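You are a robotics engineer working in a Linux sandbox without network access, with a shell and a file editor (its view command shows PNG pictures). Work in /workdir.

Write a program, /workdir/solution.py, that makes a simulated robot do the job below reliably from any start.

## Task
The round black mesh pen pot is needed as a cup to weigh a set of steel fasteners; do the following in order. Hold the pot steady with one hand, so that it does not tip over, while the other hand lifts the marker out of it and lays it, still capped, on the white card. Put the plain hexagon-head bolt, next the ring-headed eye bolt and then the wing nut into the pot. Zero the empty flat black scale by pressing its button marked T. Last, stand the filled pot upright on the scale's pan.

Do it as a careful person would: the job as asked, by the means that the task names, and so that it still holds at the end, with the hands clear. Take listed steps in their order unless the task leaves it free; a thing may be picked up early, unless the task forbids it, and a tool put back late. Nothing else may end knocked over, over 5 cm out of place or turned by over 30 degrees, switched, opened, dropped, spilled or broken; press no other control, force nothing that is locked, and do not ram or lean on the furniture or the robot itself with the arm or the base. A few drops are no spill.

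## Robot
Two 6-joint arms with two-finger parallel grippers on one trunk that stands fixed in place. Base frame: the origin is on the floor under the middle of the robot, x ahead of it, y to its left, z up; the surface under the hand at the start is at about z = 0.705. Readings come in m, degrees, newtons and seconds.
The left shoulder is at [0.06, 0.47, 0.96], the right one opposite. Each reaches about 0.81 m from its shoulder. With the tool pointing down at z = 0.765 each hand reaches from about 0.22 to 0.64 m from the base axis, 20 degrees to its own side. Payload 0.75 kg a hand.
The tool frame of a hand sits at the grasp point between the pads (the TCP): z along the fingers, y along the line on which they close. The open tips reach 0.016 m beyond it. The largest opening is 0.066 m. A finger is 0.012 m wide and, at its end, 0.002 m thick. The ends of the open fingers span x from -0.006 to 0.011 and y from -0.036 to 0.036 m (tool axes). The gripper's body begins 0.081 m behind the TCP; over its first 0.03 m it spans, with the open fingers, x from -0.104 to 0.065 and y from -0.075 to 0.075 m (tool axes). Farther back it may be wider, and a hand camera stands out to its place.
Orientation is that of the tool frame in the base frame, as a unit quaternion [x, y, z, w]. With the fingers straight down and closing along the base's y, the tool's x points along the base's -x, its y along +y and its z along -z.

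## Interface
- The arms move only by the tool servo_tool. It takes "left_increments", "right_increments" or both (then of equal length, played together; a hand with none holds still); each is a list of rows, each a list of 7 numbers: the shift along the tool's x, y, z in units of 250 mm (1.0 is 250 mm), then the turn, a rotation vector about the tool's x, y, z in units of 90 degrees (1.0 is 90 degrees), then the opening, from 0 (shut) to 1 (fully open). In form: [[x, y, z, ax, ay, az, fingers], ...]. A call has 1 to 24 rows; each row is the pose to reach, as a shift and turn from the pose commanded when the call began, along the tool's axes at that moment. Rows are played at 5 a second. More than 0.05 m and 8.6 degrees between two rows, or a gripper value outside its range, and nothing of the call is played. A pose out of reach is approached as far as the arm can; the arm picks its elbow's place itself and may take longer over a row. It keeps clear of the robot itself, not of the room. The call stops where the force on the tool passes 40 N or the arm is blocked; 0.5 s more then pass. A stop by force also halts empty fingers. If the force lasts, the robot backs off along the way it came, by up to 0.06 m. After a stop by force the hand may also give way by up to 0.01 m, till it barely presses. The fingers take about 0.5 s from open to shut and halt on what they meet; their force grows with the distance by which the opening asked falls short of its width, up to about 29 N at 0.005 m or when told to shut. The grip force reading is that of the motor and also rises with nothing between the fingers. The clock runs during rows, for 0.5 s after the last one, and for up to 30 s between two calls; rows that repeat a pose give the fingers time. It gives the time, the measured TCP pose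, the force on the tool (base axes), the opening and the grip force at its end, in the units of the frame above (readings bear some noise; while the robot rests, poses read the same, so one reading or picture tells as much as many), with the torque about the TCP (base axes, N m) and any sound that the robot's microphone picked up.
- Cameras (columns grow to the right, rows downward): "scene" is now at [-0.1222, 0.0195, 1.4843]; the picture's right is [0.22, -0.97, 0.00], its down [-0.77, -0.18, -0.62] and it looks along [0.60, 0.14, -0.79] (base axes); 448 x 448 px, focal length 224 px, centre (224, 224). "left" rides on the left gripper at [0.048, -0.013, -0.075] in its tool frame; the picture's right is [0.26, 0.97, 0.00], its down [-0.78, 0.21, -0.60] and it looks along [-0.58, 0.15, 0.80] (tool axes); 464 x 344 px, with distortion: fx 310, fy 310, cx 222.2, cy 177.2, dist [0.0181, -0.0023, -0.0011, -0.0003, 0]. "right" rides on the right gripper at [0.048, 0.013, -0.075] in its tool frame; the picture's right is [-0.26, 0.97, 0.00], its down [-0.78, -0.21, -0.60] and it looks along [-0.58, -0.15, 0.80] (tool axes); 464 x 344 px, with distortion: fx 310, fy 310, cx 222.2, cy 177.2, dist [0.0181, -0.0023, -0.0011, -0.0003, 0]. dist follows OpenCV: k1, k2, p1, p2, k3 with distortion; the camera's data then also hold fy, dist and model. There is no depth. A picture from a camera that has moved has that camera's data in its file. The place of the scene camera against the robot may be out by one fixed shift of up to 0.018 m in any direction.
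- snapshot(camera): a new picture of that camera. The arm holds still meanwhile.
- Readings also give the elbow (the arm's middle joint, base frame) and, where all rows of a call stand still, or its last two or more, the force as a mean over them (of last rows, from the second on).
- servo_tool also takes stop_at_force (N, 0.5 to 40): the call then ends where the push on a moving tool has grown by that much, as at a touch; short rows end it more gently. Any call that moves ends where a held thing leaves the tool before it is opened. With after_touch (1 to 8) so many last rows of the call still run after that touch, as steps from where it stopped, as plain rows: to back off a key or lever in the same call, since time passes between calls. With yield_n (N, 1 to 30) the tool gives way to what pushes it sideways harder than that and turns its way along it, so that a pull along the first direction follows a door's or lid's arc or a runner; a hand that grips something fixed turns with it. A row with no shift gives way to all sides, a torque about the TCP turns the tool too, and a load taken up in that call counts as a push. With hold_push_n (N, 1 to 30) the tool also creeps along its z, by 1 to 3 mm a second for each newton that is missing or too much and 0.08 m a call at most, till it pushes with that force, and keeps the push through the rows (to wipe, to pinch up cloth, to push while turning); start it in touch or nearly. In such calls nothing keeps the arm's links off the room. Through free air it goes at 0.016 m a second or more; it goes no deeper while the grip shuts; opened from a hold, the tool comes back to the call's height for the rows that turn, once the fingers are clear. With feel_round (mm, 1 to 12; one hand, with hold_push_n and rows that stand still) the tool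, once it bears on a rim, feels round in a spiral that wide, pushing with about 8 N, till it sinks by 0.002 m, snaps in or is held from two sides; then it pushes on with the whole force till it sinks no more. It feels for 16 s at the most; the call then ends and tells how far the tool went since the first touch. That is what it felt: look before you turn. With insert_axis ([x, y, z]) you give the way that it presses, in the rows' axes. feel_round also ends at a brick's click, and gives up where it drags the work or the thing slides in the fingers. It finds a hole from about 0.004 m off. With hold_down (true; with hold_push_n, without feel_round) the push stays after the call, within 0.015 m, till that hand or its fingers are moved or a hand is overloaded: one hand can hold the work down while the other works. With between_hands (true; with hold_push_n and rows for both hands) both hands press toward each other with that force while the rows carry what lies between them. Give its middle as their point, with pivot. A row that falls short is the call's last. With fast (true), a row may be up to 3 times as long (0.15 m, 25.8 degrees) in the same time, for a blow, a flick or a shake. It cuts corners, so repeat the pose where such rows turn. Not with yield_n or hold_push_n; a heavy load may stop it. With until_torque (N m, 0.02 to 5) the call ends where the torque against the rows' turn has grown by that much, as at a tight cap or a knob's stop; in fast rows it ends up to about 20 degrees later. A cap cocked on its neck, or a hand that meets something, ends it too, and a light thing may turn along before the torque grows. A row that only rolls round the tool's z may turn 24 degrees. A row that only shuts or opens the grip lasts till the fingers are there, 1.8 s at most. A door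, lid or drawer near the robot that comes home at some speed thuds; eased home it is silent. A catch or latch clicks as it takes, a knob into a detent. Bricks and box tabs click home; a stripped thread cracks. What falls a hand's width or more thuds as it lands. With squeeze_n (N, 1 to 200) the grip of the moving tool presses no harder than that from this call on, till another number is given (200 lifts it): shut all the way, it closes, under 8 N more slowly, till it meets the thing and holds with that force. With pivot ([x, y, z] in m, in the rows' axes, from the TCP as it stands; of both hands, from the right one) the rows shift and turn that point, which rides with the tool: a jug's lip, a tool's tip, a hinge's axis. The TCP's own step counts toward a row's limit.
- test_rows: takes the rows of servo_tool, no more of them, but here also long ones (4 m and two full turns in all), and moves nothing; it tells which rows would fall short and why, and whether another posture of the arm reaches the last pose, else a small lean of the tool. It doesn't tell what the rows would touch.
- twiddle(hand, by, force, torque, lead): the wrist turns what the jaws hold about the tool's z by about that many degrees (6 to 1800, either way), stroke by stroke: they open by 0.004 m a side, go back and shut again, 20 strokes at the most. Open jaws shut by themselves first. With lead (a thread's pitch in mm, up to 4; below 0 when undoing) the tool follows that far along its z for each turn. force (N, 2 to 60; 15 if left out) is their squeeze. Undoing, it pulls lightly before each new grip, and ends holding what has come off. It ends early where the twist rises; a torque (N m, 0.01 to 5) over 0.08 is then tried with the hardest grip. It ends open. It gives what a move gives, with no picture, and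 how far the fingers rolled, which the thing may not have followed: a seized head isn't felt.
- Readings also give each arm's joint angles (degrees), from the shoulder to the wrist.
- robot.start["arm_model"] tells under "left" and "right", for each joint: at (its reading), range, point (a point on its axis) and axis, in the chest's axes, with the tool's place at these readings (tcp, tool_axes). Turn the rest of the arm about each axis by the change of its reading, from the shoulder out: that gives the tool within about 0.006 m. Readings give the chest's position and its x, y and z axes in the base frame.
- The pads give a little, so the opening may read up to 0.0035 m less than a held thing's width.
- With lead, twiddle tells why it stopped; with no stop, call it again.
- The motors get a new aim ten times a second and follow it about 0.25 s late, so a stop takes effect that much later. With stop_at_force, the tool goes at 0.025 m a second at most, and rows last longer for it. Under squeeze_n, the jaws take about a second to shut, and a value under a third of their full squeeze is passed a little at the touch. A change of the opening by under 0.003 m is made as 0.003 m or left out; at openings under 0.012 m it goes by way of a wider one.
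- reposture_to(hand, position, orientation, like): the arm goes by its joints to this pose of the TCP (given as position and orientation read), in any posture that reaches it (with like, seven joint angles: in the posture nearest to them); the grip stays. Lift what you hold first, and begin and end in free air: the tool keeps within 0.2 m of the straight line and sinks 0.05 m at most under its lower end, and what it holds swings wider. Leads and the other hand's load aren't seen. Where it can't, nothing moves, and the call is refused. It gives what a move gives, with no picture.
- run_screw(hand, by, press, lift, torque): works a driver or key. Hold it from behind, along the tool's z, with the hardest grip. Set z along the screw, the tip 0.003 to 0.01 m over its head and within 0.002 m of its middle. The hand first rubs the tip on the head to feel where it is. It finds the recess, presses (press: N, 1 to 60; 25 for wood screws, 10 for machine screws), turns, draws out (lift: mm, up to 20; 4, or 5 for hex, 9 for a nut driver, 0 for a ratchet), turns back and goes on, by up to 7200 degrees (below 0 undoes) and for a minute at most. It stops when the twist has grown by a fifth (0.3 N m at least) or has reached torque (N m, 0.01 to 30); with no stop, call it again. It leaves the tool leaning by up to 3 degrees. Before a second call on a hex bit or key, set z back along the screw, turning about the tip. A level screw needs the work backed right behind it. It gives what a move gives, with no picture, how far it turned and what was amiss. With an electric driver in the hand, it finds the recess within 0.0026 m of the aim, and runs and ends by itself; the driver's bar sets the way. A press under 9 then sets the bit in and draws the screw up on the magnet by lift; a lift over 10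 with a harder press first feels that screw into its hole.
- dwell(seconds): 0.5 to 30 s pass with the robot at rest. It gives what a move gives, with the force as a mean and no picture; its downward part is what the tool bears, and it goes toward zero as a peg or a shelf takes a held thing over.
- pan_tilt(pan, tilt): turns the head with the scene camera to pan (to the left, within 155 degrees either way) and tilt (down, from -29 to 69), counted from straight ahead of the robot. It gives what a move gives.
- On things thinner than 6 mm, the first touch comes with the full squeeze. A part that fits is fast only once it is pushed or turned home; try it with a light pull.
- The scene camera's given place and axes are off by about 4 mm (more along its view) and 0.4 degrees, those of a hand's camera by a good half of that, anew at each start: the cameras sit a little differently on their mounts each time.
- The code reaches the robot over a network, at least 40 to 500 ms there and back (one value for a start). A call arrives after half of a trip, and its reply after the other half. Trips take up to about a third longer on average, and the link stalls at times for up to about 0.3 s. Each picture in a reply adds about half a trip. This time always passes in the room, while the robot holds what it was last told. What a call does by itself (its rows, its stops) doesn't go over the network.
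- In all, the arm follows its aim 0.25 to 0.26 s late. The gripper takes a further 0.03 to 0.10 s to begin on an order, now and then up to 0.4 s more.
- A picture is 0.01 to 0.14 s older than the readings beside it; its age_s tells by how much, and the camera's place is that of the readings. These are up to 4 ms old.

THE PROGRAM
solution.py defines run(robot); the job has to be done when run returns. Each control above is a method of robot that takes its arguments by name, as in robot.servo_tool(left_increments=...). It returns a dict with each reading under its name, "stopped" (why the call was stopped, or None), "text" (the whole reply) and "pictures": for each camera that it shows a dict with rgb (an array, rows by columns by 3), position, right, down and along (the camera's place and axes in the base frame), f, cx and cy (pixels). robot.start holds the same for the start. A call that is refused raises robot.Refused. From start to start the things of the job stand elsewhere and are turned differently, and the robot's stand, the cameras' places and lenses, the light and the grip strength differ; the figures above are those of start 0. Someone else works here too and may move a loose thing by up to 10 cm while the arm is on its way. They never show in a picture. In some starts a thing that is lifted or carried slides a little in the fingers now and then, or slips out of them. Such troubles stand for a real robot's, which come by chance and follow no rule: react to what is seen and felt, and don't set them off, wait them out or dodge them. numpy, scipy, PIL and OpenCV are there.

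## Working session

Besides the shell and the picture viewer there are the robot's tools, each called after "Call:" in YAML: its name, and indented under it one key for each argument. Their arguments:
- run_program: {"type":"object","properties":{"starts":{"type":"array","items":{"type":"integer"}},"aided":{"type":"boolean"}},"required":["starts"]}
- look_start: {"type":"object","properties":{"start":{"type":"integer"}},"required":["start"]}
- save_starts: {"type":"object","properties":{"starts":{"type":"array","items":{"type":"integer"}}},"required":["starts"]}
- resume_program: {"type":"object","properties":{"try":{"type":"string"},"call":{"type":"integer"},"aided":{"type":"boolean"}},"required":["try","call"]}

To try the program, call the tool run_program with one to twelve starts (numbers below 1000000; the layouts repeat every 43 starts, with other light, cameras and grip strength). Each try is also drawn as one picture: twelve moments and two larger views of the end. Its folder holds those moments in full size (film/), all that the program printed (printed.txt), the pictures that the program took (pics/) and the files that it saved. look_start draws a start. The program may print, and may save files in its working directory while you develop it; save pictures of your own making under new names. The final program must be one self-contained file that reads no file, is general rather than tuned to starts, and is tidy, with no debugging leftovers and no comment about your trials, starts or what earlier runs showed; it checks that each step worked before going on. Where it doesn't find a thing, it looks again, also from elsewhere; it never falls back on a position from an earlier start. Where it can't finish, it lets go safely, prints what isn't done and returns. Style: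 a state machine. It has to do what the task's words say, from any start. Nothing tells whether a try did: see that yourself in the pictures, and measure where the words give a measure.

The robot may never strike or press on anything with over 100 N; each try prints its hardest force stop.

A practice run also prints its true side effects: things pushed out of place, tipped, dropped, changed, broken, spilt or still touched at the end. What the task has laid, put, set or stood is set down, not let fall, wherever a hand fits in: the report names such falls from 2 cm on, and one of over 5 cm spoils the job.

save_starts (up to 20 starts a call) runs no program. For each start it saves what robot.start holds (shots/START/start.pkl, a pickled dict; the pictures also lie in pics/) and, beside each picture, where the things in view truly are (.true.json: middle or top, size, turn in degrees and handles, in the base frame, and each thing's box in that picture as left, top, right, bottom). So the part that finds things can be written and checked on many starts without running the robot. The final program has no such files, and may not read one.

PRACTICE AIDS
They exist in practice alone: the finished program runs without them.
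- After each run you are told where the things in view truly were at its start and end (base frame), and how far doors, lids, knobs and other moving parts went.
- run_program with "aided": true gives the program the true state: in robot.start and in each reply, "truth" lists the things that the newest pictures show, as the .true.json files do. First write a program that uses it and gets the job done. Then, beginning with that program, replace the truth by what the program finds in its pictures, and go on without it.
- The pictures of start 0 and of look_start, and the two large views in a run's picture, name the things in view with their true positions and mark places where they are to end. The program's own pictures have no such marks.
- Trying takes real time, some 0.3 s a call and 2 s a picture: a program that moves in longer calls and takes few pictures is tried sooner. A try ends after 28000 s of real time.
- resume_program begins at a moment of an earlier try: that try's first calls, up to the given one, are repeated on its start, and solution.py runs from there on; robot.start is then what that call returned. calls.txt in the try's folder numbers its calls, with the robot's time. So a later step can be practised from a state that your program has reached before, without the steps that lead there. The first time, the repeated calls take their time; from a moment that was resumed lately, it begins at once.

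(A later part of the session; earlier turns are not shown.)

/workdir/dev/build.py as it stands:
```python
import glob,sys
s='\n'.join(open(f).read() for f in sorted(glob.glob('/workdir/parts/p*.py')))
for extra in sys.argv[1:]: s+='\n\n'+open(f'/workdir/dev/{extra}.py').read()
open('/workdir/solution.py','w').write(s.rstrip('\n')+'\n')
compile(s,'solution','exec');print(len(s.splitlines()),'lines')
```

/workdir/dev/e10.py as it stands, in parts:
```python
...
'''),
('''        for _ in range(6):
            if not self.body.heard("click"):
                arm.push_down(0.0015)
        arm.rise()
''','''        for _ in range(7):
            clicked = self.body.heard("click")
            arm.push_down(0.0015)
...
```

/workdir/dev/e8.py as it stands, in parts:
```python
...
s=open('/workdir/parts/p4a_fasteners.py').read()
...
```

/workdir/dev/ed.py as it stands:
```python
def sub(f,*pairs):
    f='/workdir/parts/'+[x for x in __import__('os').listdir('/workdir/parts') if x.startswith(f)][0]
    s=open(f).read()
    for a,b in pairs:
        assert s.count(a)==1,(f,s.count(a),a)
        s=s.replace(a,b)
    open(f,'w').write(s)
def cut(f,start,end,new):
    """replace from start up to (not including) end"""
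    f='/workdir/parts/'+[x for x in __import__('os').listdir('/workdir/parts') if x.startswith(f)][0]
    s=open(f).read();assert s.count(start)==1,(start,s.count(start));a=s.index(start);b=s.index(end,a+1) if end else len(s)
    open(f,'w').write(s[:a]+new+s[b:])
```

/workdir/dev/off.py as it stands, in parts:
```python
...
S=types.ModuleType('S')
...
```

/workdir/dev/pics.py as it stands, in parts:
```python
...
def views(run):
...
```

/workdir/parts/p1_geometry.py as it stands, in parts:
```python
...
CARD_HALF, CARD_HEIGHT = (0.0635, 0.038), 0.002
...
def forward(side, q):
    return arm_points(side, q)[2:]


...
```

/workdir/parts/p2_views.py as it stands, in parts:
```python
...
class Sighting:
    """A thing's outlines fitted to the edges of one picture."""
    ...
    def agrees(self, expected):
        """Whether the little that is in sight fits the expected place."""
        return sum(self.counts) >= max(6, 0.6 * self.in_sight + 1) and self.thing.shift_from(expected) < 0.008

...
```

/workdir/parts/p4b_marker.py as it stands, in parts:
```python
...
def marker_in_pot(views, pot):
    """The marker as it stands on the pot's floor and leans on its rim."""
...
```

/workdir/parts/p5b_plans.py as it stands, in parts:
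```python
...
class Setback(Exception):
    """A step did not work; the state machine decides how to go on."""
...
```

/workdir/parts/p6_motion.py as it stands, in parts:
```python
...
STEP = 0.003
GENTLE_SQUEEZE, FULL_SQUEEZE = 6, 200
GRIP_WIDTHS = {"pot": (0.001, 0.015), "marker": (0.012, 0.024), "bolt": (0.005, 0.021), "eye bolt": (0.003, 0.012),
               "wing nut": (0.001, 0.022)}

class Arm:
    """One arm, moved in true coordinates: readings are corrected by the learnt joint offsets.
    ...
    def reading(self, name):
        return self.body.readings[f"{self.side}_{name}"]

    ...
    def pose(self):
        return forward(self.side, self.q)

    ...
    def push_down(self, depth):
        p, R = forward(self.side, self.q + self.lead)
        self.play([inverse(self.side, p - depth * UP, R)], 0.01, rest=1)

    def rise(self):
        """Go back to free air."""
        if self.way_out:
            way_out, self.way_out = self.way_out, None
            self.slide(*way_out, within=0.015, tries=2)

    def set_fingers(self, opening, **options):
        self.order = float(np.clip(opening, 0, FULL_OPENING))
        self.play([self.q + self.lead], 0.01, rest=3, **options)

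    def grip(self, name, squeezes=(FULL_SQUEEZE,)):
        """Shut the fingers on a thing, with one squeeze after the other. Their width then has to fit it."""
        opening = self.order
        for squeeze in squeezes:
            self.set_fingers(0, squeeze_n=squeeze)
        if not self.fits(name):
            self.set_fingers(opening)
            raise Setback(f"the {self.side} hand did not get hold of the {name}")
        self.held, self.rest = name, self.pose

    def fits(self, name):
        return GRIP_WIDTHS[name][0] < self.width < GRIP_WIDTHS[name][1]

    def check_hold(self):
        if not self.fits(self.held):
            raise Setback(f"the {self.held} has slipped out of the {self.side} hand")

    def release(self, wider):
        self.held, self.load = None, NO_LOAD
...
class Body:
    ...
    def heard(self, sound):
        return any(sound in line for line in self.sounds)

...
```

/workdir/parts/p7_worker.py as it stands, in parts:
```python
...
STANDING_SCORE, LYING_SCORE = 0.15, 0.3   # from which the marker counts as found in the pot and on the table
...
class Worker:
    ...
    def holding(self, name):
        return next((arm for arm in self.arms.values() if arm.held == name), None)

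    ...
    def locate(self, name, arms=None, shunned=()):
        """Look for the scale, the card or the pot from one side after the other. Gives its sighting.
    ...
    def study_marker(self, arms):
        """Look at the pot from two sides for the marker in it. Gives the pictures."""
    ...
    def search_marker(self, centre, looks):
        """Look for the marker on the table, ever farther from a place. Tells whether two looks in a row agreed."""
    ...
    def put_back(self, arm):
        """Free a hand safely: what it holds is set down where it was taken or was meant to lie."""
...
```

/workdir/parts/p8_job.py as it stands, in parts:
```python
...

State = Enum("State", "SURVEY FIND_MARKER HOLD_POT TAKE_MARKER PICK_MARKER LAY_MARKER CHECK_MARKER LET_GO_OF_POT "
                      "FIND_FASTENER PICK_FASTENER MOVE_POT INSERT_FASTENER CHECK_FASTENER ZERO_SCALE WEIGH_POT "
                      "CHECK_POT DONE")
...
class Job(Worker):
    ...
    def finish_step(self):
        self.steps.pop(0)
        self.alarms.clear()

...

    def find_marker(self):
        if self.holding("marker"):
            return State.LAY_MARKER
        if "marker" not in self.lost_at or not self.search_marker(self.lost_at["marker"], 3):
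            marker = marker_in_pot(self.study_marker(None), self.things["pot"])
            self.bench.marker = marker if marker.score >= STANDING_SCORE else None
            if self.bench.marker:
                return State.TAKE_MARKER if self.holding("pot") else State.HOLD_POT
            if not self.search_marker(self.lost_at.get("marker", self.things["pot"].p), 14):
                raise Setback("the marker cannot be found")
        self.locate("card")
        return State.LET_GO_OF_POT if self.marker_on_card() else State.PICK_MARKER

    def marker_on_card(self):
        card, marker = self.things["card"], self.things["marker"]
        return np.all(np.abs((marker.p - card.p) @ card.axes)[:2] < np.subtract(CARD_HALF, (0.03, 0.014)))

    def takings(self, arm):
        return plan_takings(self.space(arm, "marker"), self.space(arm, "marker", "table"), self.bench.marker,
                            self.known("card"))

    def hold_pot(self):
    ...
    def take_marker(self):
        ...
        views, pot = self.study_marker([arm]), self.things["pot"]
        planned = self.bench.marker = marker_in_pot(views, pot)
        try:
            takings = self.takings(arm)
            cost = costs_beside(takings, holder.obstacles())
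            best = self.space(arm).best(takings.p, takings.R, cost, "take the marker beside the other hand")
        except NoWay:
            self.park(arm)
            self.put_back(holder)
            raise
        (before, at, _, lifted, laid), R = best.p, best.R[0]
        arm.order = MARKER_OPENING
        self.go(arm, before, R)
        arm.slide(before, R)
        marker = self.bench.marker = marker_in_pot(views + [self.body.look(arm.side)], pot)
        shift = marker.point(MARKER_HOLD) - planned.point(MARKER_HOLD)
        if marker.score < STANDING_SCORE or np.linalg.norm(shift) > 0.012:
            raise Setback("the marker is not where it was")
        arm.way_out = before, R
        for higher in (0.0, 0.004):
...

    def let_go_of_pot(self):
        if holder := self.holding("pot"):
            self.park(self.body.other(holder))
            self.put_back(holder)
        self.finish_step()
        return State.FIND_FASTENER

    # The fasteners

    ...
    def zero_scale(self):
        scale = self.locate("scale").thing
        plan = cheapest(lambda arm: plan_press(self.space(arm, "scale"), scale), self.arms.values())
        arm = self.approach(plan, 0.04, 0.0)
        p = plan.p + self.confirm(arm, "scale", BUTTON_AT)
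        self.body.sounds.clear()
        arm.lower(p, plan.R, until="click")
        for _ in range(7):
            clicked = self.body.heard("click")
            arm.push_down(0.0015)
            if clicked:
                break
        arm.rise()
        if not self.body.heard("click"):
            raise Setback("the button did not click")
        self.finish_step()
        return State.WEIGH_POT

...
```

```bash
cd /workdir; sed -n 308,316p runs/017_start116/calls.txt | cut -c1-150; cat > solution.py <<'E'
def run(robot):
    def f(o,n=4,**k):
        r=robot.servo_tool(left_increments=[[0,0,0,0,0,0,o]]*n,**k);print(round(o*66,1),k,'->',r['left_width'],r['left_gripper_force'])
    print(robot.start['left_width'],robot.start['left_gripper_force'])
    f(0);f(0,squeeze_n=200);f(0,squeeze_n=25);f(0,squeeze_n=200);f(.05);f(0);f(.16);f(0);f(.25);f(0)
    for _ in range(3):
        f(.42);f(0,squeeze_n=6);f(0,squeeze_n=200);f(0);f(.2);f(0)
E
```

```text
308 658.9 s snapshot
309 660.5 s servo_tool
310 662.4 s servo_tool
311 665.2 s servo_tool
312 666.5 s servo_tool
313 669.1 s servo_tool
314 670.6 s servo_tool
315 673.0 s servo_tool
316 674.4 s servo_tool
```

Call:
resume_program:
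  try: "017_start116"
  call: 312

```text
start 116: the program ran to its end; ended at 711 s after 28 calls; force stops 0; side effects: pen pot is still touched; picture: runs/018_start116/film.png
truly, at the start (base frame, m): pen pot middle [0.45, -0.05, 0.754], turned -90.0 degrees; marker middle [0.439, -0.05, 0.768], turned -180.0 degrees; test card middle [0.348, -0.009, 0.706], turned -95.0 degrees; eye bolt middle [0.384, -0.284, 0.709], turned -59.0 degrees; wing nut middle [0.471, 0.042, 0.715], turned -32.0 degrees; parts scale tare button middle [0.334, 0.125, 0.724], slid to -0.0 (shut 0.0, open 0.002); parts scale pan top [0.438, 0.18, 0.723], turned -90.0 degrees; marker cap middle [0.419, -0.05, 0.816], turned -180.0 degrees; parts scale middle [0.42, 0.18, 0.714], turned -90.0 degrees; scanner power key middle [0.498, -0.311, 0.775], slid to -0.0 (shut 0.0, open 0.002); scanner scan key middle [0.538, -0.311, 0.775], slid to -0.0 (shut 0.0, open 0.002)
truly, at the end (base frame, m): pen pot middle [0.454, -0.055, 0.754], turned -93.0 degrees; marker middle [0.353, -0.015, 0.716], turned -6.0 degrees; test card middle [0.349, -0.009, 0.706], turned -94.0 degrees; wing nut middle [0.436, -0.069, 0.726], turned 96.0 degrees; parts scale tare button middle [0.334, 0.125, 0.724], slid to -0.0 (shut 0.0, open 0.002); parts scale pan top [0.438, 0.18, 0.723], turned -90.0 degrees; marker cap middle [0.357, 0.036, 0.716], turned -6.0 degrees; parts scale middle [0.42, 0.18, 0.714], turned -90.0 degrees; red scanner panel middle [0.62, -0.351, 0.755], turned -90.0 degrees; battery latch middle [0.705, -0.306, 0.811], turned to 0.0 degrees (shut 0.0, open 90.0); battery pack middle [0.725, -0.306, 0.789], turned -90.0 degrees; lens shutter middle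 [0.607, -0.476, 0.742], slid to 0.0 (shut 0.0, open 0.034)
truly, parts that move: parts scale tare button slides from 0 (shut) to 2 (open) mm: -0 at the start, -0 to 1.7 on the way, -0 at the end; scanner power key slides from 0 (shut) to 2 (open) mm: -0 at the start, -0 to -0 on the way, -0 at the end; scanner scan key slides from 0 (shut) to 2 (open) mm: -0 at the start, -0 to -0 on the way, -0 at the end; laptop space key slides from 0 (shut) to 2 (open) mm: -0 at the start, -0 to -0 on the way, -0 at the end; laptop enter key slides from 0 (shut) to 2 (open) mm: -0 at the start, -0 to -0 on the way, -0 at the end; laptop power key slides from 0 (shut) to 2 (open) mm: -0 at the start, -0 to -0 on the way, -0 at the end; battery latch turns from 0 (shut) to 90 (open) degrees: 0 at the start, 0 to 0 on the way, 0 at the end; laptop lid turns from 0 (shut) to 110 (open) degrees: 110.2 at the start, 110.2 to 110.2 on the way, 110.2 at the end
0.0068 6.5
0 {} -> 0.0068 6.1
0 {'squeeze_n': 200} -> 0.0068 6.4
0 {'squeeze_n': 25} -> 0.0068 6.4
0 {'squeeze_n': 200} -> 0.0068 6.0
3.3 {} -> 0.0065 20.1
0 {} -> 0.0065 19.7
10.6 {} -> 0.0105 0.0
0 {} -> 0.0065 23.0
16.5 {} -> 0.0163 0.0
0 {} -> 0.0065 22.7
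27.7 {} -> 0.0275 0.0
0 {'squeeze_n': 6} -> 0.0071 4.1
0 {'squeeze_n': 200} -> 0.0071 4.5
0 {} -> 0.0071 4.4
13.2 {} -> 0.0129 0.2
0 {} -> 0.0065 23.5
27.7 {} -> 0.0272 0.0
0 {'squeeze_n': 6} -> 0.0065 10.4
0 {'squeeze_n': 200} -> 0.0065 10.7
0 {} -> 0.0065 10.6
13.2 {} -> 0.0133 0.1
0 {} -> 0.0065 22.9
27.7 {} -> 0.0272 0.0
0 {'squeeze_n': 6} -> 0.0068 8.3
0 {'squeeze_n': 200} -> 0.0068 7.9
0 {} -> 0.0068 8.3
13.2 {} -> 0.0136 0.1
0 {} -> 0.0065 23.0
```

```bash
cd /workdir/dev; python3 - <<'E'
from ed import *
cut('p6','    def grip(self, name','    def fits(self','''    def grip(self, name, squeezes=(FULL_SQUEEZE,)):
        """Shut the fingers on a thing, with one squeeze after the other, and anew if they stay slack.

        Their width then has to fit the thing.
        """
        opening = self.order
        for squeeze in squeezes:
            self.set_fingers(0, squeeze_n=squeeze)
        for _ in range(2):
            if self.fits(name) and self.reading("gripper_force") < min(0.6 * squeezes[-1], FIRM_GRIP):
                self.set_fingers(self.width + 0.005)
                self.set_fingers(0)
        if not self.fits(name):
            self.set_fingers(opening)
            raise Setback(f"the {self.side} hand did not get hold of the {name}")
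        self.held, self.rest = name, self.pose

''')
sub('p6',('GENTLE_SQUEEZE, FULL_SQUEEZE = 6, 200\n','GENTLE_SQUEEZE, FULL_SQUEEZE = 6, 200\nFIRM_GRIP = 16   # newtons that the full squeeze has to reach\n'))
sub('p8',('''        for _ in range(7):
            clicked = self.body.heard("click")
            arm.push_down(0.0015)
            if clicked:
                break
        arm.rise()
''','''        for _ in range(6):
            if not self.body.heard("click"):
                arm.push_down(0.0015)
        arm.push_down(0.003)
        arm.rise()
'''))
E
python3 pics.py 017_start118 2 1 88 89; python3 - <<'E'
from pics import *
V=views('017_start118')
for i in (88,89):
    v=V[i];s=S.Sighting(v,v.things['card']);print(i,s.counts,s.in_sight,s.firmness,s.thing.p-v.things['card'].p,s.agrees(v.things['card']),s.darker_side)
E
```

```text
88 [14] 25 0.0 [-0.004 -0.003  0.   ] False 0.99516475
89 [8] 10 2.0 [-0.001  0.003  0.   ] True 0.9426711
```

View /workdir/dev/s.png

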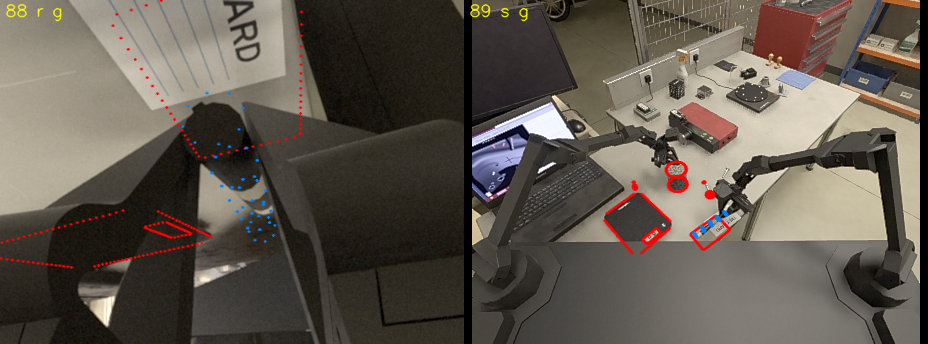

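```bash
cd /workdir/dev; python3 - <<'E'
from ed import *
cut('p8','    def find_marker(self):','    def takings(self','''    def find_marker(self):
        if self.holding("marker"):
            return State.LAY_MARKER
        if "marker" not in self.lost_at or not self.search_marker(self.lost_at["marker"], 3):
            if not self.bench.potted:
                marker = marker_in_pot(self.study_marker(None), self.things["pot"])
                self.bench.marker = marker if marker.score >= STANDING_SCORE else None
            if self.bench.marker:
                return State.TAKE_MARKER if self.holding("pot") else State.HOLD_POT
            if not self.search_marker(self.lost_at.get("marker", self.things["pot"].p), 14):
                raise Setback("the marker cannot be found")
        self.locate("card")
        return State.END_MARKER if self.marker_on_card() else State.PICK_MARKER

    def marker_on_card(self):
        """Just after laying it, its middle has to be well inside the card's edges."""
        card, marker = self.things["card"], self.things["marker"]
        margin = (0.01, 0.004) if self.bench.potted else (0.03, 0.014)
        return np.all(np.abs((marker.p - card.p) @ card.axes)[:2] < np.subtract(CARD_HALF, margin))

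''')
sub('p8',('CHECK_MARKER LET_GO_OF_POT','CHECK_MARKER END_MARKER'),('return State.LET_GO_OF_POT\n','return State.END_MARKER\n'),
('    def let_go_of_pot(self):','    def end_marker(self):'),
('''            self.put_back(holder)
        self.finish_step()
        return State.FIND_FASTENER
''','''            self.put_back(holder)
        self.finish_step()
        return State.FIND_FASTENER if self.steps else State.DONE
'''),
('''        self.finish_step()
        return State.DONE
''','''        self.finish_step()
        self.steps.append("marker")   # it has to be on the card still
        return State.CHECK_MARKER
'''))
E
cat > drop.py <<'E'
# dev hook: the fingers open by mistake once while each thing is carried
_rng=np.random.default_rng();_play=Arm.play;_dropped=set()
def _faulty(self,path,speed,*a,**k):
    fr=sys._getframe(1);st=[]
    while fr:st.append(fr.f_code.co_name);fr=fr.f_back
    way=np.linalg.norm(forward(self.side,path[-1])[0]-self.pose[0])
    if self.held and self.held not in _dropped and len(self.load) and way>.08 and 'take_marker' not in st and self.held in DROP:
        _dropped.add(self.held);u=_rng.uniform(.15,.9);path=[self.q+self.lead]+list(path);n=u*(len(path)-1);i=int(n)
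        _play(self,path[1:i+1]+[path[i]+(n-i)*(path[i+1]-path[i])],speed)
        self.order=self.width+.015;_play(self,[self.q+self.lead],.01);self.order=0
        raise Setback(f'dropped {self.held} at {np.round(self.pose[0],2)}')
    return _play(self,path,speed,*a,**k)
DROP=('marker','bolt','eye bolt','wing nut','pot')
Arm.play=_faulty
E
cd ..; python3 dev/build.py drop harness
```

```text
2377 lines
```

Call:
run_program:
  starts: [125,126,128,129,131,134]
  aided: true

```text
start 125: the program ran to its end; ended at 1197 s after 546 calls; force stops 0; side effects: none; picture: runs/019_start125/film.png
truly, at the start (base frame, m): pen pot middle [0.45, 0.05, 0.754], turned -90.0 degrees; marker middle [0.439, 0.05, 0.768], turned -180.0 degrees; test card middle [0.246, 0.032, 0.706], turned -91.0 degrees; bolt middle [0.257, -0.161, 0.714], turned -42.0 degrees; eye bolt middle [0.411, -0.059, 0.709], turned -123.0 degrees; wing nut middle [0.565, 0.116, 0.715], turned -68.0 degrees; parts scale tare button middle [0.334, 0.225, 0.724], slid to -0.0 (shut 0.0, open 0.002); parts scale pan top [0.438, 0.28, 0.723], turned -90.0 degrees; parts scale middle [0.42, 0.28, 0.714], turned -90.0 degrees; scanner power key middle [0.498, -0.211, 0.775], slid to -0.0 (shut 0.0, open 0.002); scanner scan key middle [0.538, -0.211, 0.775], slid to -0.0 (shut 0.0, open 0.002)
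truly, at the end (base frame, m): pen pot middle [0.449, 0.049, 0.754], turned -86.0 degrees; marker middle [0.245, 0.029, 0.716], turned -165.0 degrees; test card middle [0.247, 0.033, 0.706], turned -91.0 degrees; eye bolt middle [0.457, 0.054, 0.743], turned -9.0 degrees; wing nut middle [0.612, 0.171, 0.711], turned -137.0 degrees; parts scale tare button middle [0.334, 0.225, 0.724], slid to -0.0 (shut 0.0, open 0.002); parts scale pan top [0.438, 0.28, 0.723], turned -90.0 degrees; parts scale middle [0.42, 0.28, 0.714], turned -90.0 degrees; lens shutter middle [0.607, -0.376, 0.742], slid to 0.0 (shut 0.0, open 0.034)
truly, parts that move: parts scale tare button slides from 0 (shut) to 2 (open) mm: -0 at the start, -0 to -0 on the way, -0 at the end; scanner power key slides from 0 (shut) to 2 (open) mm: -0 at the start, -0 to -0 on the way, -0 at the end; scanner scan key slides from 0 (shut) to 2 (open) mm: -0 at the start, -0 to -0 on the way, -0 at the end; laptop space key slides from 0 (shut) to 2 (open) mm: -0 at the start, -0 to -0 on the way, -0 at the end; laptop enter key slides from 0 (shut) to 2 (open) mm: -0 at the start, -0 to -0 on the way, -0 at the end; laptop lid turns from 0 (shut) to 110 (open) degrees: 110.2 at the start, 110.2 to 110.2 on the way, 110.2 at the end; laptop power key slides from 0 (shut) to 2 (open) mm: -0 at the start, -0 to -0 on the way, -0 at the end; battery latch turns from 0 (shut) to 90 (open) degrees: 0 at the start, 0 to 0 on the way, 0 at the end
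LAY_MARKER: dropped marker at [0.29 0.01 0.97]
PICK_FASTENER: dropped bolt at [ 0.28 -0.16  0.77]
PICK_FASTENER: dropped eye bolt at [ 0.41 -0.07  0.74]
PICK_FASTENER: dropped wing nut at [0.57 0.12 0.78]
FIND_FASTENER: the wing nut cannot be found
FIND_FASTENER: the wing nut cannot be found
FIND_FASTENER: the wing nut cannot be found
FIND_FASTENER: the wing nut cannot be found
FIND_FASTENER: the wing nut cannot be found
FIND_FASTENER: the wing nut cannot be found
FIND_FASTENER: the wing nut cannot be found
FIND_FASTENER: the wing nut cannot be found
Not done: the wing nut is not in the pot; the scale is not zeroed; the pot is not on the scale
calls 547 pics 199 cpu 143 moves 0

start 126: the program ran to its end; ended at 795 s after 380 calls; force stops 0; side effects: marker/cap was dropped, not set down; picture: runs/019_start126/film.png
truly, at the start (base frame, m): pen pot middle [0.495, 0.071, 0.754], turned -45.0 degrees; marker middle [0.487, 0.063, 0.768], turned -135.0 degrees; test card middle [0.375, -0.05, 0.706], turned 111.0 degrees; bolt middle [0.54, -0.136, 0.714], turned 60.0 degrees; eye bolt middle [0.589, -0.18, 0.709], turned -167.0 degrees; wing nut middle [0.644, 0.182, 0.715], turned -68.0 degrees; parts scale pan top [0.324, 0.225, 0.723], turned -45.0 degrees; marker cap middle [0.473, 0.049, 0.816], turned -135.0 degrees; parts scale middle [0.311, 0.212, 0.714], turned -45.0 degrees
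truly, at the end (base frame, m): pen pot middle [0.322, 0.227, 0.772], turned -58.0 degrees; marker middle [0.372, -0.049, 0.716], turned -160.0 degrees; test card middle [0.376, -0.049, 0.706], turned 111.0 degrees; bolt middle [0.336, 0.222, 0.736], turned 64.0 degrees; eye bolt middle [0.32, 0.225, 0.754], turned -40.0 degrees; wing nut middle [0.304, 0.213, 0.732], turned -55.0 degrees; parts scale tare button middle [0.289, 0.112, 0.724], slid to -0.0 (shut 0.0, open 0.002); parts scale pan top [0.324, 0.225, 0.723], turned -45.0 degrees; laptop space key middle [0.355, 0.561, 0.738], slid to -0.0 (shut 0.0, open 0.002); laptop middle [0.386, 0.553, 0.725], turned -42.0 degrees; laptop lid middle [0.533, 0.671, 0.872], turned to 110.2 degrees (shut 0.0, open 110.0); parts scale middle [0.311, 0.212, 0.714], turned -45.0 degrees
truly, parts that move: laptop space key slides from 0 (shut) to 2 (open) mm: -0 at the start, -0 to -0 on the way, -0 at the end; laptop lid turns from 0 (shut) to 110 (open) degrees: 110.2 at the start, 110.2 to 110.2 on the way, 110.2 at the end; parts scale tare button slides from 0 (shut) to 2 (open) mm: -0 at the start, -0 to 2 on the way, -0 at the end; scanner power key slides from 0 (shut) to 2 (open) mm: -0 at the start, -0 to -0 on the way, -0 at the end; battery latch turns from 0 (shut) to 90 (open) degrees: 0 at the start, 0 to 0 on the way, 0 at the end; scanner scan key slides from 0 (shut) to 2 (open) mm: -0 at the start, -0 to -0 on the way, -0 at the end; laptop enter key slides from 0 (shut) to 2 (open) mm: -0 at the start, -0 to -0 on the way, -0 at the end; laptop power key slides from 0 (shut) to 2 (open) mm: -0 at the start, -0 to -0 on the way, -0 at the end
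LAY_MARKER: dropped marker at [ 0.49 -0.12  0.92]
PICK_FASTENER: dropped bolt at [ 0.54 -0.13  0.77]
PICK_FASTENER: dropped eye bolt at [ 0.56 -0.19  0.78]
PICK_FASTENER: the eye bolt is not seen in its place
PICK_FASTENER: dropped wing nut at [0.64 0.18 0.73]
WEIGH_POT: dropped pot at [0.38 0.17 0.85]
WEIGH_POT: the pot is not seen in its place
WEIGH_POT: the pot cannot be found
The job is done.
calls 381 pics 96 cpu 61 moves 0

start 128: the program ran to its end; ended at 1133 s after 547 calls; force stops 0; side effects: marker/cap was dropped, not set down; picture: runs/019_start128/film.png
truly, at the start (base frame, m): pen pot middle [0.495, 0.071, 0.754], turned -45.0 degrees; marker middle [0.487, 0.063, 0.768], turned -135.0 degrees; test card middle [0.407, -0.031, 0.706], turned 31.0 degrees; bolt middle [0.611, -0.178, 0.714], turned -58.0 degrees; eye bolt middle [0.489, -0.148, 0.709], turned -178.0 degrees; wing nut middle [0.624, 0.206, 0.715], turned 32.0 degrees; parts scale pan top [0.324, 0.225, 0.723], turned -45.0 degrees; parts scale middle [0.311, 0.212, 0.714], turned -45.0 degrees; laptop enter key middle [0.483, 0.496, 0.738], slid to -0.0 (shut 0.0, open 0.002)
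truly, at the end (base frame, m): pen pot middle [0.323, 0.225, 0.772], turned -44.0 degrees; marker middle [0.412, -0.034, 0.716], turned 121.0 degrees; test card middle [0.406, -0.029, 0.706], turned 32.0 degrees; bolt middle [0.323, 0.224, 0.733], turned 66.0 degrees; eye bolt middle [0.326, 0.226, 0.754], turned 114.0 degrees; wing nut middle [0.346, 0.217, 0.739], turned 66.0 degrees; parts scale tare button middle [0.289, 0.112, 0.724], slid to -0.0 (shut 0.0, open 0.002); parts scale pan top [0.324, 0.225, 0.723], turned -45.0 degrees; laptop space key middle [0.355, 0.561, 0.738], slid to -0.0 (shut 0.0, open 0.002); laptop middle [0.386, 0.553, 0.725], turned -42.0 degrees; laptop lid middle [0.533, 0.671, 0.872], turned to 110.2 degrees (shut 0.0, open 110.0); parts scale middle [0.311, 0.212, 0.714], turned -45.0 degrees
truly, parts that move: laptop enter key slides from 0 (shut) to 2 (open) mm: -0 at the start, -0 to -0 on the way, -0 at the end; laptop space key slides from 0 (shut) to 2 (open) mm: -0 at the start, -0 to -0 on the way, -0 at the end; laptop lid turns from 0 (shut) to 110 (open) degrees: 110.2 at the start, 110.2 to 110.2 on the way, 110.2 at the end; parts scale tare button slides from 0 (shut) to 2 (open) mm: -0 at the start, -0 to 2 on the way, -0 at the end; scanner power key slides from 0 (shut) to 2 (open) mm: -0 at the start, -0 to -0 on the way, -0 at the end; scanner scan key slides from 0 (shut) to 2 (open) mm: -0 at the start, -0 to -0 on the way, -0 at the end; battery latch turns from 0 (shut) to 90 (open) degrees: 0 at the start, 0 to 0 on the way, 0 at the end; laptop power key slides from 0 (shut) to 2 (open) mm: -0 at the start, -0 to -0 on the way, -0 at the end
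LAY_MARKER: dropped marker at [ 0.36 -0.03  0.92]
FIND_MARKER: the card cannot be found
FIND_MARKER: the card cannot be found
FIND_MARKER: the card cannot be found
FIND_MARKER: the card cannot be found
FIND_MARKER: the card cannot be found
FIND_MARKER: the card cannot be found
FIND_MARKER: the card cannot be found
PICK_FASTENER: dropped bolt at [ 0.61 -0.21  0.74]
PICK_FASTENER: the bolt is not seen in its place
PICK_FASTENER: the bolt is not seen in its place
PICK_FASTENER: dropped eye bolt at [ 0.46 -0.16  0.77]
PICK_FASTENER: dropped wing nut at [0.62 0.2  0.73]
WEIGH_POT: dropped pot at [0.43 0.14 0.85]
The job is done.
calls 548 pics 155 cpu 101 moves 0

start 129: the program ran to its end; ended at 1015 s after 508 calls; force stops 0; side effects: marker was dropped, not set down; marker/cap was dropped, not set down; picture: runs/019_start129/film.png
truly, at the start (base frame, m): pen pot middle [0.45, 0.05, 0.754], turned -90.0 degrees; marker middle [0.439, 0.05, 0.768], turned -180.0 degrees; test card middle [0.244, 0.064, 0.706], turned -74.0 degrees; bolt middle [0.324, -0.207, 0.714], turned 158.0 degrees; eye bolt middle [0.39, -0.109, 0.709], turned 131.0 degrees; wing nut middle [0.51, 0.132, 0.715], turned -87.0 degrees; parts scale tare button middle [0.334, 0.225, 0.724], slid to -0.0 (shut 0.0, open 0.002); parts scale pan top [0.438, 0.28, 0.723], turned -90.0 degrees; marker cap middle [0.419, 0.05, 0.816], turned -180.0 degrees; scanner power key middle [0.498, -0.211, 0.775], slid to -0.0 (shut 0.0, open 0.002); scanner scan key middle [0.538, -0.211, 0.775], slid to -0.0 (shut 0.0, open 0.002); parts scale middle [0.42, 0.28, 0.714], turned -90.0 degrees; battery latch middle [0.705, -0.206, 0.811], turned to 0.0 degrees (shut 0.0,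 open 90.0); red scanner panel middle [0.62, -0.251, 0.755], turned -90.0 degrees
truly, at the end (base frame, m): pen pot middle [0.435, 0.28, 0.772], turned -88.0 degrees; marker middle [0.241, 0.06, 0.716], turned 31.0 degrees; test card middle [0.247, 0.076, 0.706], turned -73.0 degrees; parts scale tare button middle [0.334, 0.225, 0.724], slid to -0.0 (shut 0.0, open 0.002); parts scale pan top [0.438, 0.28, 0.723], turned -90.0 degrees; parts scale middle [0.42, 0.28, 0.714], turned -90.0 degrees; lens shutter middle [0.607, -0.376, 0.742], slid to 0.0 (shut 0.0, open 0.034)
truly, parts that move: parts scale tare button slides from 0 (shut) to 2 (open) mm: -0 at the start, -0 to 2 on the way, -0 at the end; scanner power key slides from 0 (shut) to 2 (open) mm: -0 at the start, -0 to -0 on the way, -0 at the end; scanner scan key slides from 0 (shut) to 2 (open) mm: -0 at the start, -0 to -0 on the way, -0 at the end; battery latch turns from 0 (shut) to 90 (open) degrees: 0 at the start, 0 to 0 on the way, 0 at the end; laptop space key slides from 0 (shut) to 2 (open) mm: -0 at the start, -0 to -0 on the way, -0 at the end; laptop lid turns from 0 (shut) to 110 (open) degrees: 110.2 at the start, 110.2 to 110.2 on the way, 110.2 at the end; laptop enter key slides from 0 (shut) to 2 (open) mm: -0 at the start, -0 to -0 on the way, -0 at the end; laptop power key slides from 0 (shut) to 2 (open) mm: -0 at the start, -0 to -0 on the way, -0 at the end
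LAY_MARKER: dropped marker at [0.34 0.02 0.97]
PICK_MARKER: the marker is not seen in its place
PICK_FASTENER: dropped bolt at [ 0.32 -0.2   0.8 ]
PICK_FASTENER: the right hand met something over the bolt
PICK_FASTENER: the right arm has stopped: stopped in row 9 (right hand): the held thing left the tool; the commanded pose is now the measured one
PICK_FASTENER: dropped eye bolt at [ 0.37 -0.09  0.74]
PICK_FASTENER: the left arm has stopped: stopped in row 7 (left hand): the held thing left the tool; the commanded pose is now the measured one
PICK_FASTENER: the wing nut is not seen in its place
PICK_FASTENER: dropped wing nut at [0.56 0.12 0.77]
FIND_FASTENER: the wing nut cannot be found
WEIGH_POT: dropped pot at [0.46 0.16 0.85]
The job is done.
calls 509 pics 117 cpu 112 moves 0

start 131: the program ran to its end; ended at 994 s after 447 calls; force stops 0; side effects: marker/cap was dropped, not set down; picture: runs/019_start131/film.png
truly, at the start (base frame, m): pen pot middle [0.5, -0.1, 0.754], turned -90.0 degrees; marker middle [0.489, -0.1, 0.768], turned -180.0 degrees; test card middle [0.276, -0.151, 0.706], turned 128.0 degrees; bolt middle [0.354, -0.318, 0.714], turned -115.0 degrees; eye bolt middle [0.536, -0.202, 0.709], turned -21.0 degrees; parts scale tare button middle [0.384, 0.075, 0.724], slid to -0.0 (shut 0.0, open 0.002); parts scale pan top [0.488, 0.13, 0.723], turned -90.0 degrees; scanner power key middle [0.548, -0.361, 0.775], slid to -0.0 (shut 0.0, open 0.002); scanner scan key middle [0.588, -0.361, 0.775], slid to -0.0 (shut 0.0, open 0.002); marker cap middle [0.469, -0.1, 0.816], turned -180.0 degrees; red scanner panel middle [0.67, -0.401, 0.755], turned -90.0 degrees; parts scale middle [0.47, 0.13, 0.714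], turned -90.0 degrees; battery latch middle [0.755, -0.356, 0.811], turned to 0.0 degrees (shut 0.0, open 90.0); lens shutter middle [0.657, -0.526, 0.742], slid to 0.0 (shut 0.0, open 0.034); battery pack middle [0.775, -0.356, 0.789], turned -90.0 degrees
truly, at the end (base frame, m): pen pot middle [0.489, 0.124, 0.772], turned -93.0 degrees; marker middle [0.276, -0.16, 0.716], turned 12.0 degrees; test card middle [0.275, -0.151, 0.706], turned 128.0 degrees; bolt middle [0.495, 0.126, 0.736], turned -3.0 degrees; eye bolt middle [0.489, 0.124, 0.753], turned -92.0 degrees; wing nut middle [0.481, 0.135, 0.746], turned 87.0 degrees; parts scale tare button middle [0.384, 0.075, 0.724], slid to -0.0 (shut 0.0, open 0.002); parts scale pan top [0.488, 0.13, 0.723], turned -90.0 degrees; scanner power key middle [0.548, -0.361, 0.775], slid to -0.0 (shut 0.0, open 0.002); scanner scan key middle [0.588, -0.361, 0.775], slid to -0.0 (shut 0.0, open 0.002)
truly, parts that move: parts scale tare button slides from 0 (shut) to 2 (open) mm: -0 at the start, -0 to 2 on the way, -0 at the end; scanner power key slides from 0 (shut) to 2 (open) mm: -0 at the start, -0 to -0 on the way, -0 at the end; scanner scan key slides from 0 (shut) to 2 (open) mm: -0 at the start, -0 to -0 on the way, -0 at the end; battery latch turns from 0 (shut) to 90 (open) degrees: 0 at the start, 0 to 0 on the way, 0 at the end; lens shutter slides from 0 (shut) to 34 (open) mm: 0 at the start, 0 to 0 on the way, 0 at the end; laptop space key slides from 0 (shut) to 2 (open) mm: -0 at the start, -0 to -0 on the way, -0 at the end; laptop lid turns from 0 (shut) to 110 (open) degrees: 110.2 at the start, 110.2 to 110.2 on the way, 110.2 at the end; laptop enter key slides from 0 (shut) to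 2 (open) mm: -0 at the start, -0 to -0 on the way, -0 at the end
LAY_MARKER: dropped marker at [ 0.44 -0.08  0.94]
FIND_MARKER: the marker cannot be found
FIND_MARKER: the marker cannot be found
PICK_FASTENER: dropped bolt at [ 0.35 -0.34  0.77]
PICK_FASTENER: dropped eye bolt at [ 0.56 -0.21  0.73]
PICK_FASTENER: the wing nut is not seen in its place
MOVE_POT: dropped pot at [ 0.39 -0.05  0.85]
PICK_FASTENER: dropped wing nut at [ 0.63 -0.12  0.73]
The job is done.
calls 448 pics 107 cpu 136 moves 0

start 134: the program ran to its end; ended at 598 s after 247 calls; force stops 0; side effects: none; picture: runs/019_start134/film.png
truly, at the start (base frame, m): pen pot middle [0.45, -0.05, 0.754], turned -90.0 degrees; marker middle [0.439, -0.05, 0.768], turned -180.0 degrees; test card middle [0.258, 0.015, 0.706], turned -90.0 degrees; bolt middle [0.272, -0.291, 0.714], turned -174.0 degrees; eye bolt middle [0.428, -0.15, 0.709], turned 19.0 degrees; wing nut middle [0.619, -0.105, 0.715], turned -55.0 degrees; parts scale tare button middle [0.334, 0.125, 0.724], slid to -0.0 (shut 0.0, open 0.002); parts scale pan top [0.438, 0.18, 0.723], turned -90.0 degrees; marker cap middle [0.419, -0.05, 0.816], turned -180.0 degrees; parts scale middle [0.42, 0.18, 0.714], turned -90.0 degrees; scanner power key middle [0.498, -0.311, 0.775], slid to -0.0 (shut 0.0, open 0.002); scanner scan key middle [0.538, -0.311, 0.775], slid to -0.0 (shut 0.0, open 0.002)
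truly, at the end (base frame, m): pen pot middle [0.351, -0.029, 0.754], turned -99.0 degrees; marker middle [0.257, 0.009, 0.716], turned -15.0 degrees; test card middle [0.258, 0.015, 0.706], turned -90.0 degrees; eye bolt middle [0.351, -0.031, 0.735], turned 18.0 degrees; parts scale tare button middle [0.334, 0.125, 0.724], slid to -0.0 (shut 0.0, open 0.002); parts scale pan top [0.438, 0.18, 0.723], turned -90.0 degrees; lens shutter middle [0.607, -0.476, 0.742], slid to 0.0 (shut 0.0, open 0.034); parts scale middle [0.42, 0.18, 0.714], turned -90.0 degrees; red scanner panel middle [0.62, -0.351, 0.755], turned -90.0 degrees
truly, parts that move: parts scale tare button slides from 0 (shut) to 2 (open) mm: -0 at the start, -0 to -0 on the way, -0 at the end; scanner power key slides from 0 (shut) to 2 (open) mm: -0 at the start, -0 to -0 on the way, -0 at the end; scanner scan key slides from 0 (shut) to 2 (open) mm: -0 at the start, -0 to -0 on the way, -0 at the end; laptop space key slides from 0 (shut) to 2 (open) mm: -0 at the start, -0 to -0 on the way, -0 at the end; laptop enter key slides from 0 (shut) to 2 (open) mm: -0 at the start, -0 to -0 on the way, -0 at the end; laptop lid turns from 0 (shut) to 110 (open) degrees: 110.2 at the start, 110.2 to 110.2 on the way, 110.2 at the end; laptop power key slides from 0 (shut) to 2 (open) mm: -0 at the start, -0 to -0 on the way, -0 at the end; lens shutter slides from 0 (shut) to 34 (open) mm: 0 at the start, 0 to 0 on the way, 0 at the end
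LAY_MARKER: dropped marker at [0.28 0.07 0.81]
PICK_FASTENER: dropped bolt at [ 0.28 -0.29  0.76]
PICK_FASTENER: dropped eye bolt at [ 0.45 -0.15  0.76]
PICK_FASTENER: the right hand did not get hold of the wing nut
PICK_FASTENER: dropped wing nut at [ 0.63 -0.12  0.76]
PICK_FASTENER: neither hand can bring the wing nut to the pot
PICK_FASTENER: neither hand can bring the wing nut to the pot
PICK_FASTENER: neither hand can bring the wing nut to the pot
PICK_FASTENER: neither hand can bring the wing nut to the pot
PICK_FASTENER: neither hand can bring the wing nut to the pot
PICK_FASTENER: neither hand can bring the wing nut to the pot
PICK_FASTENER: neither hand can bring the wing nut to the pot
Not done: the wing nut is not in the pot; the scale is not zeroed; the pot is not on the scale
calls 248 pics 57 cpu 100 moves 0
```

```bash
cd /workdir; ls; wc -l parts/*; ls runs | tail -12
```

```text
dev
parts
pics
runs
shots
solution.py
start0
   255 parts/p1_geometry.py
   341 parts/p2_views.py
    67 parts/p3_calibration.py
   127 parts/p4a_fasteners.py
   102 parts/p4b_marker.py
   165 parts/p5a_bench.py
   354 parts/p5b_plans.py
   210 parts/p6_motion.py
   294 parts/p7_worker.py
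   411 parts/p8_job.py
  2326 total
017_start109
017_start112
017_start115
017_start116
017_start118
018_start116
019_start125
019_start126
019_start128
019_start129
019_start131
019_start134
```

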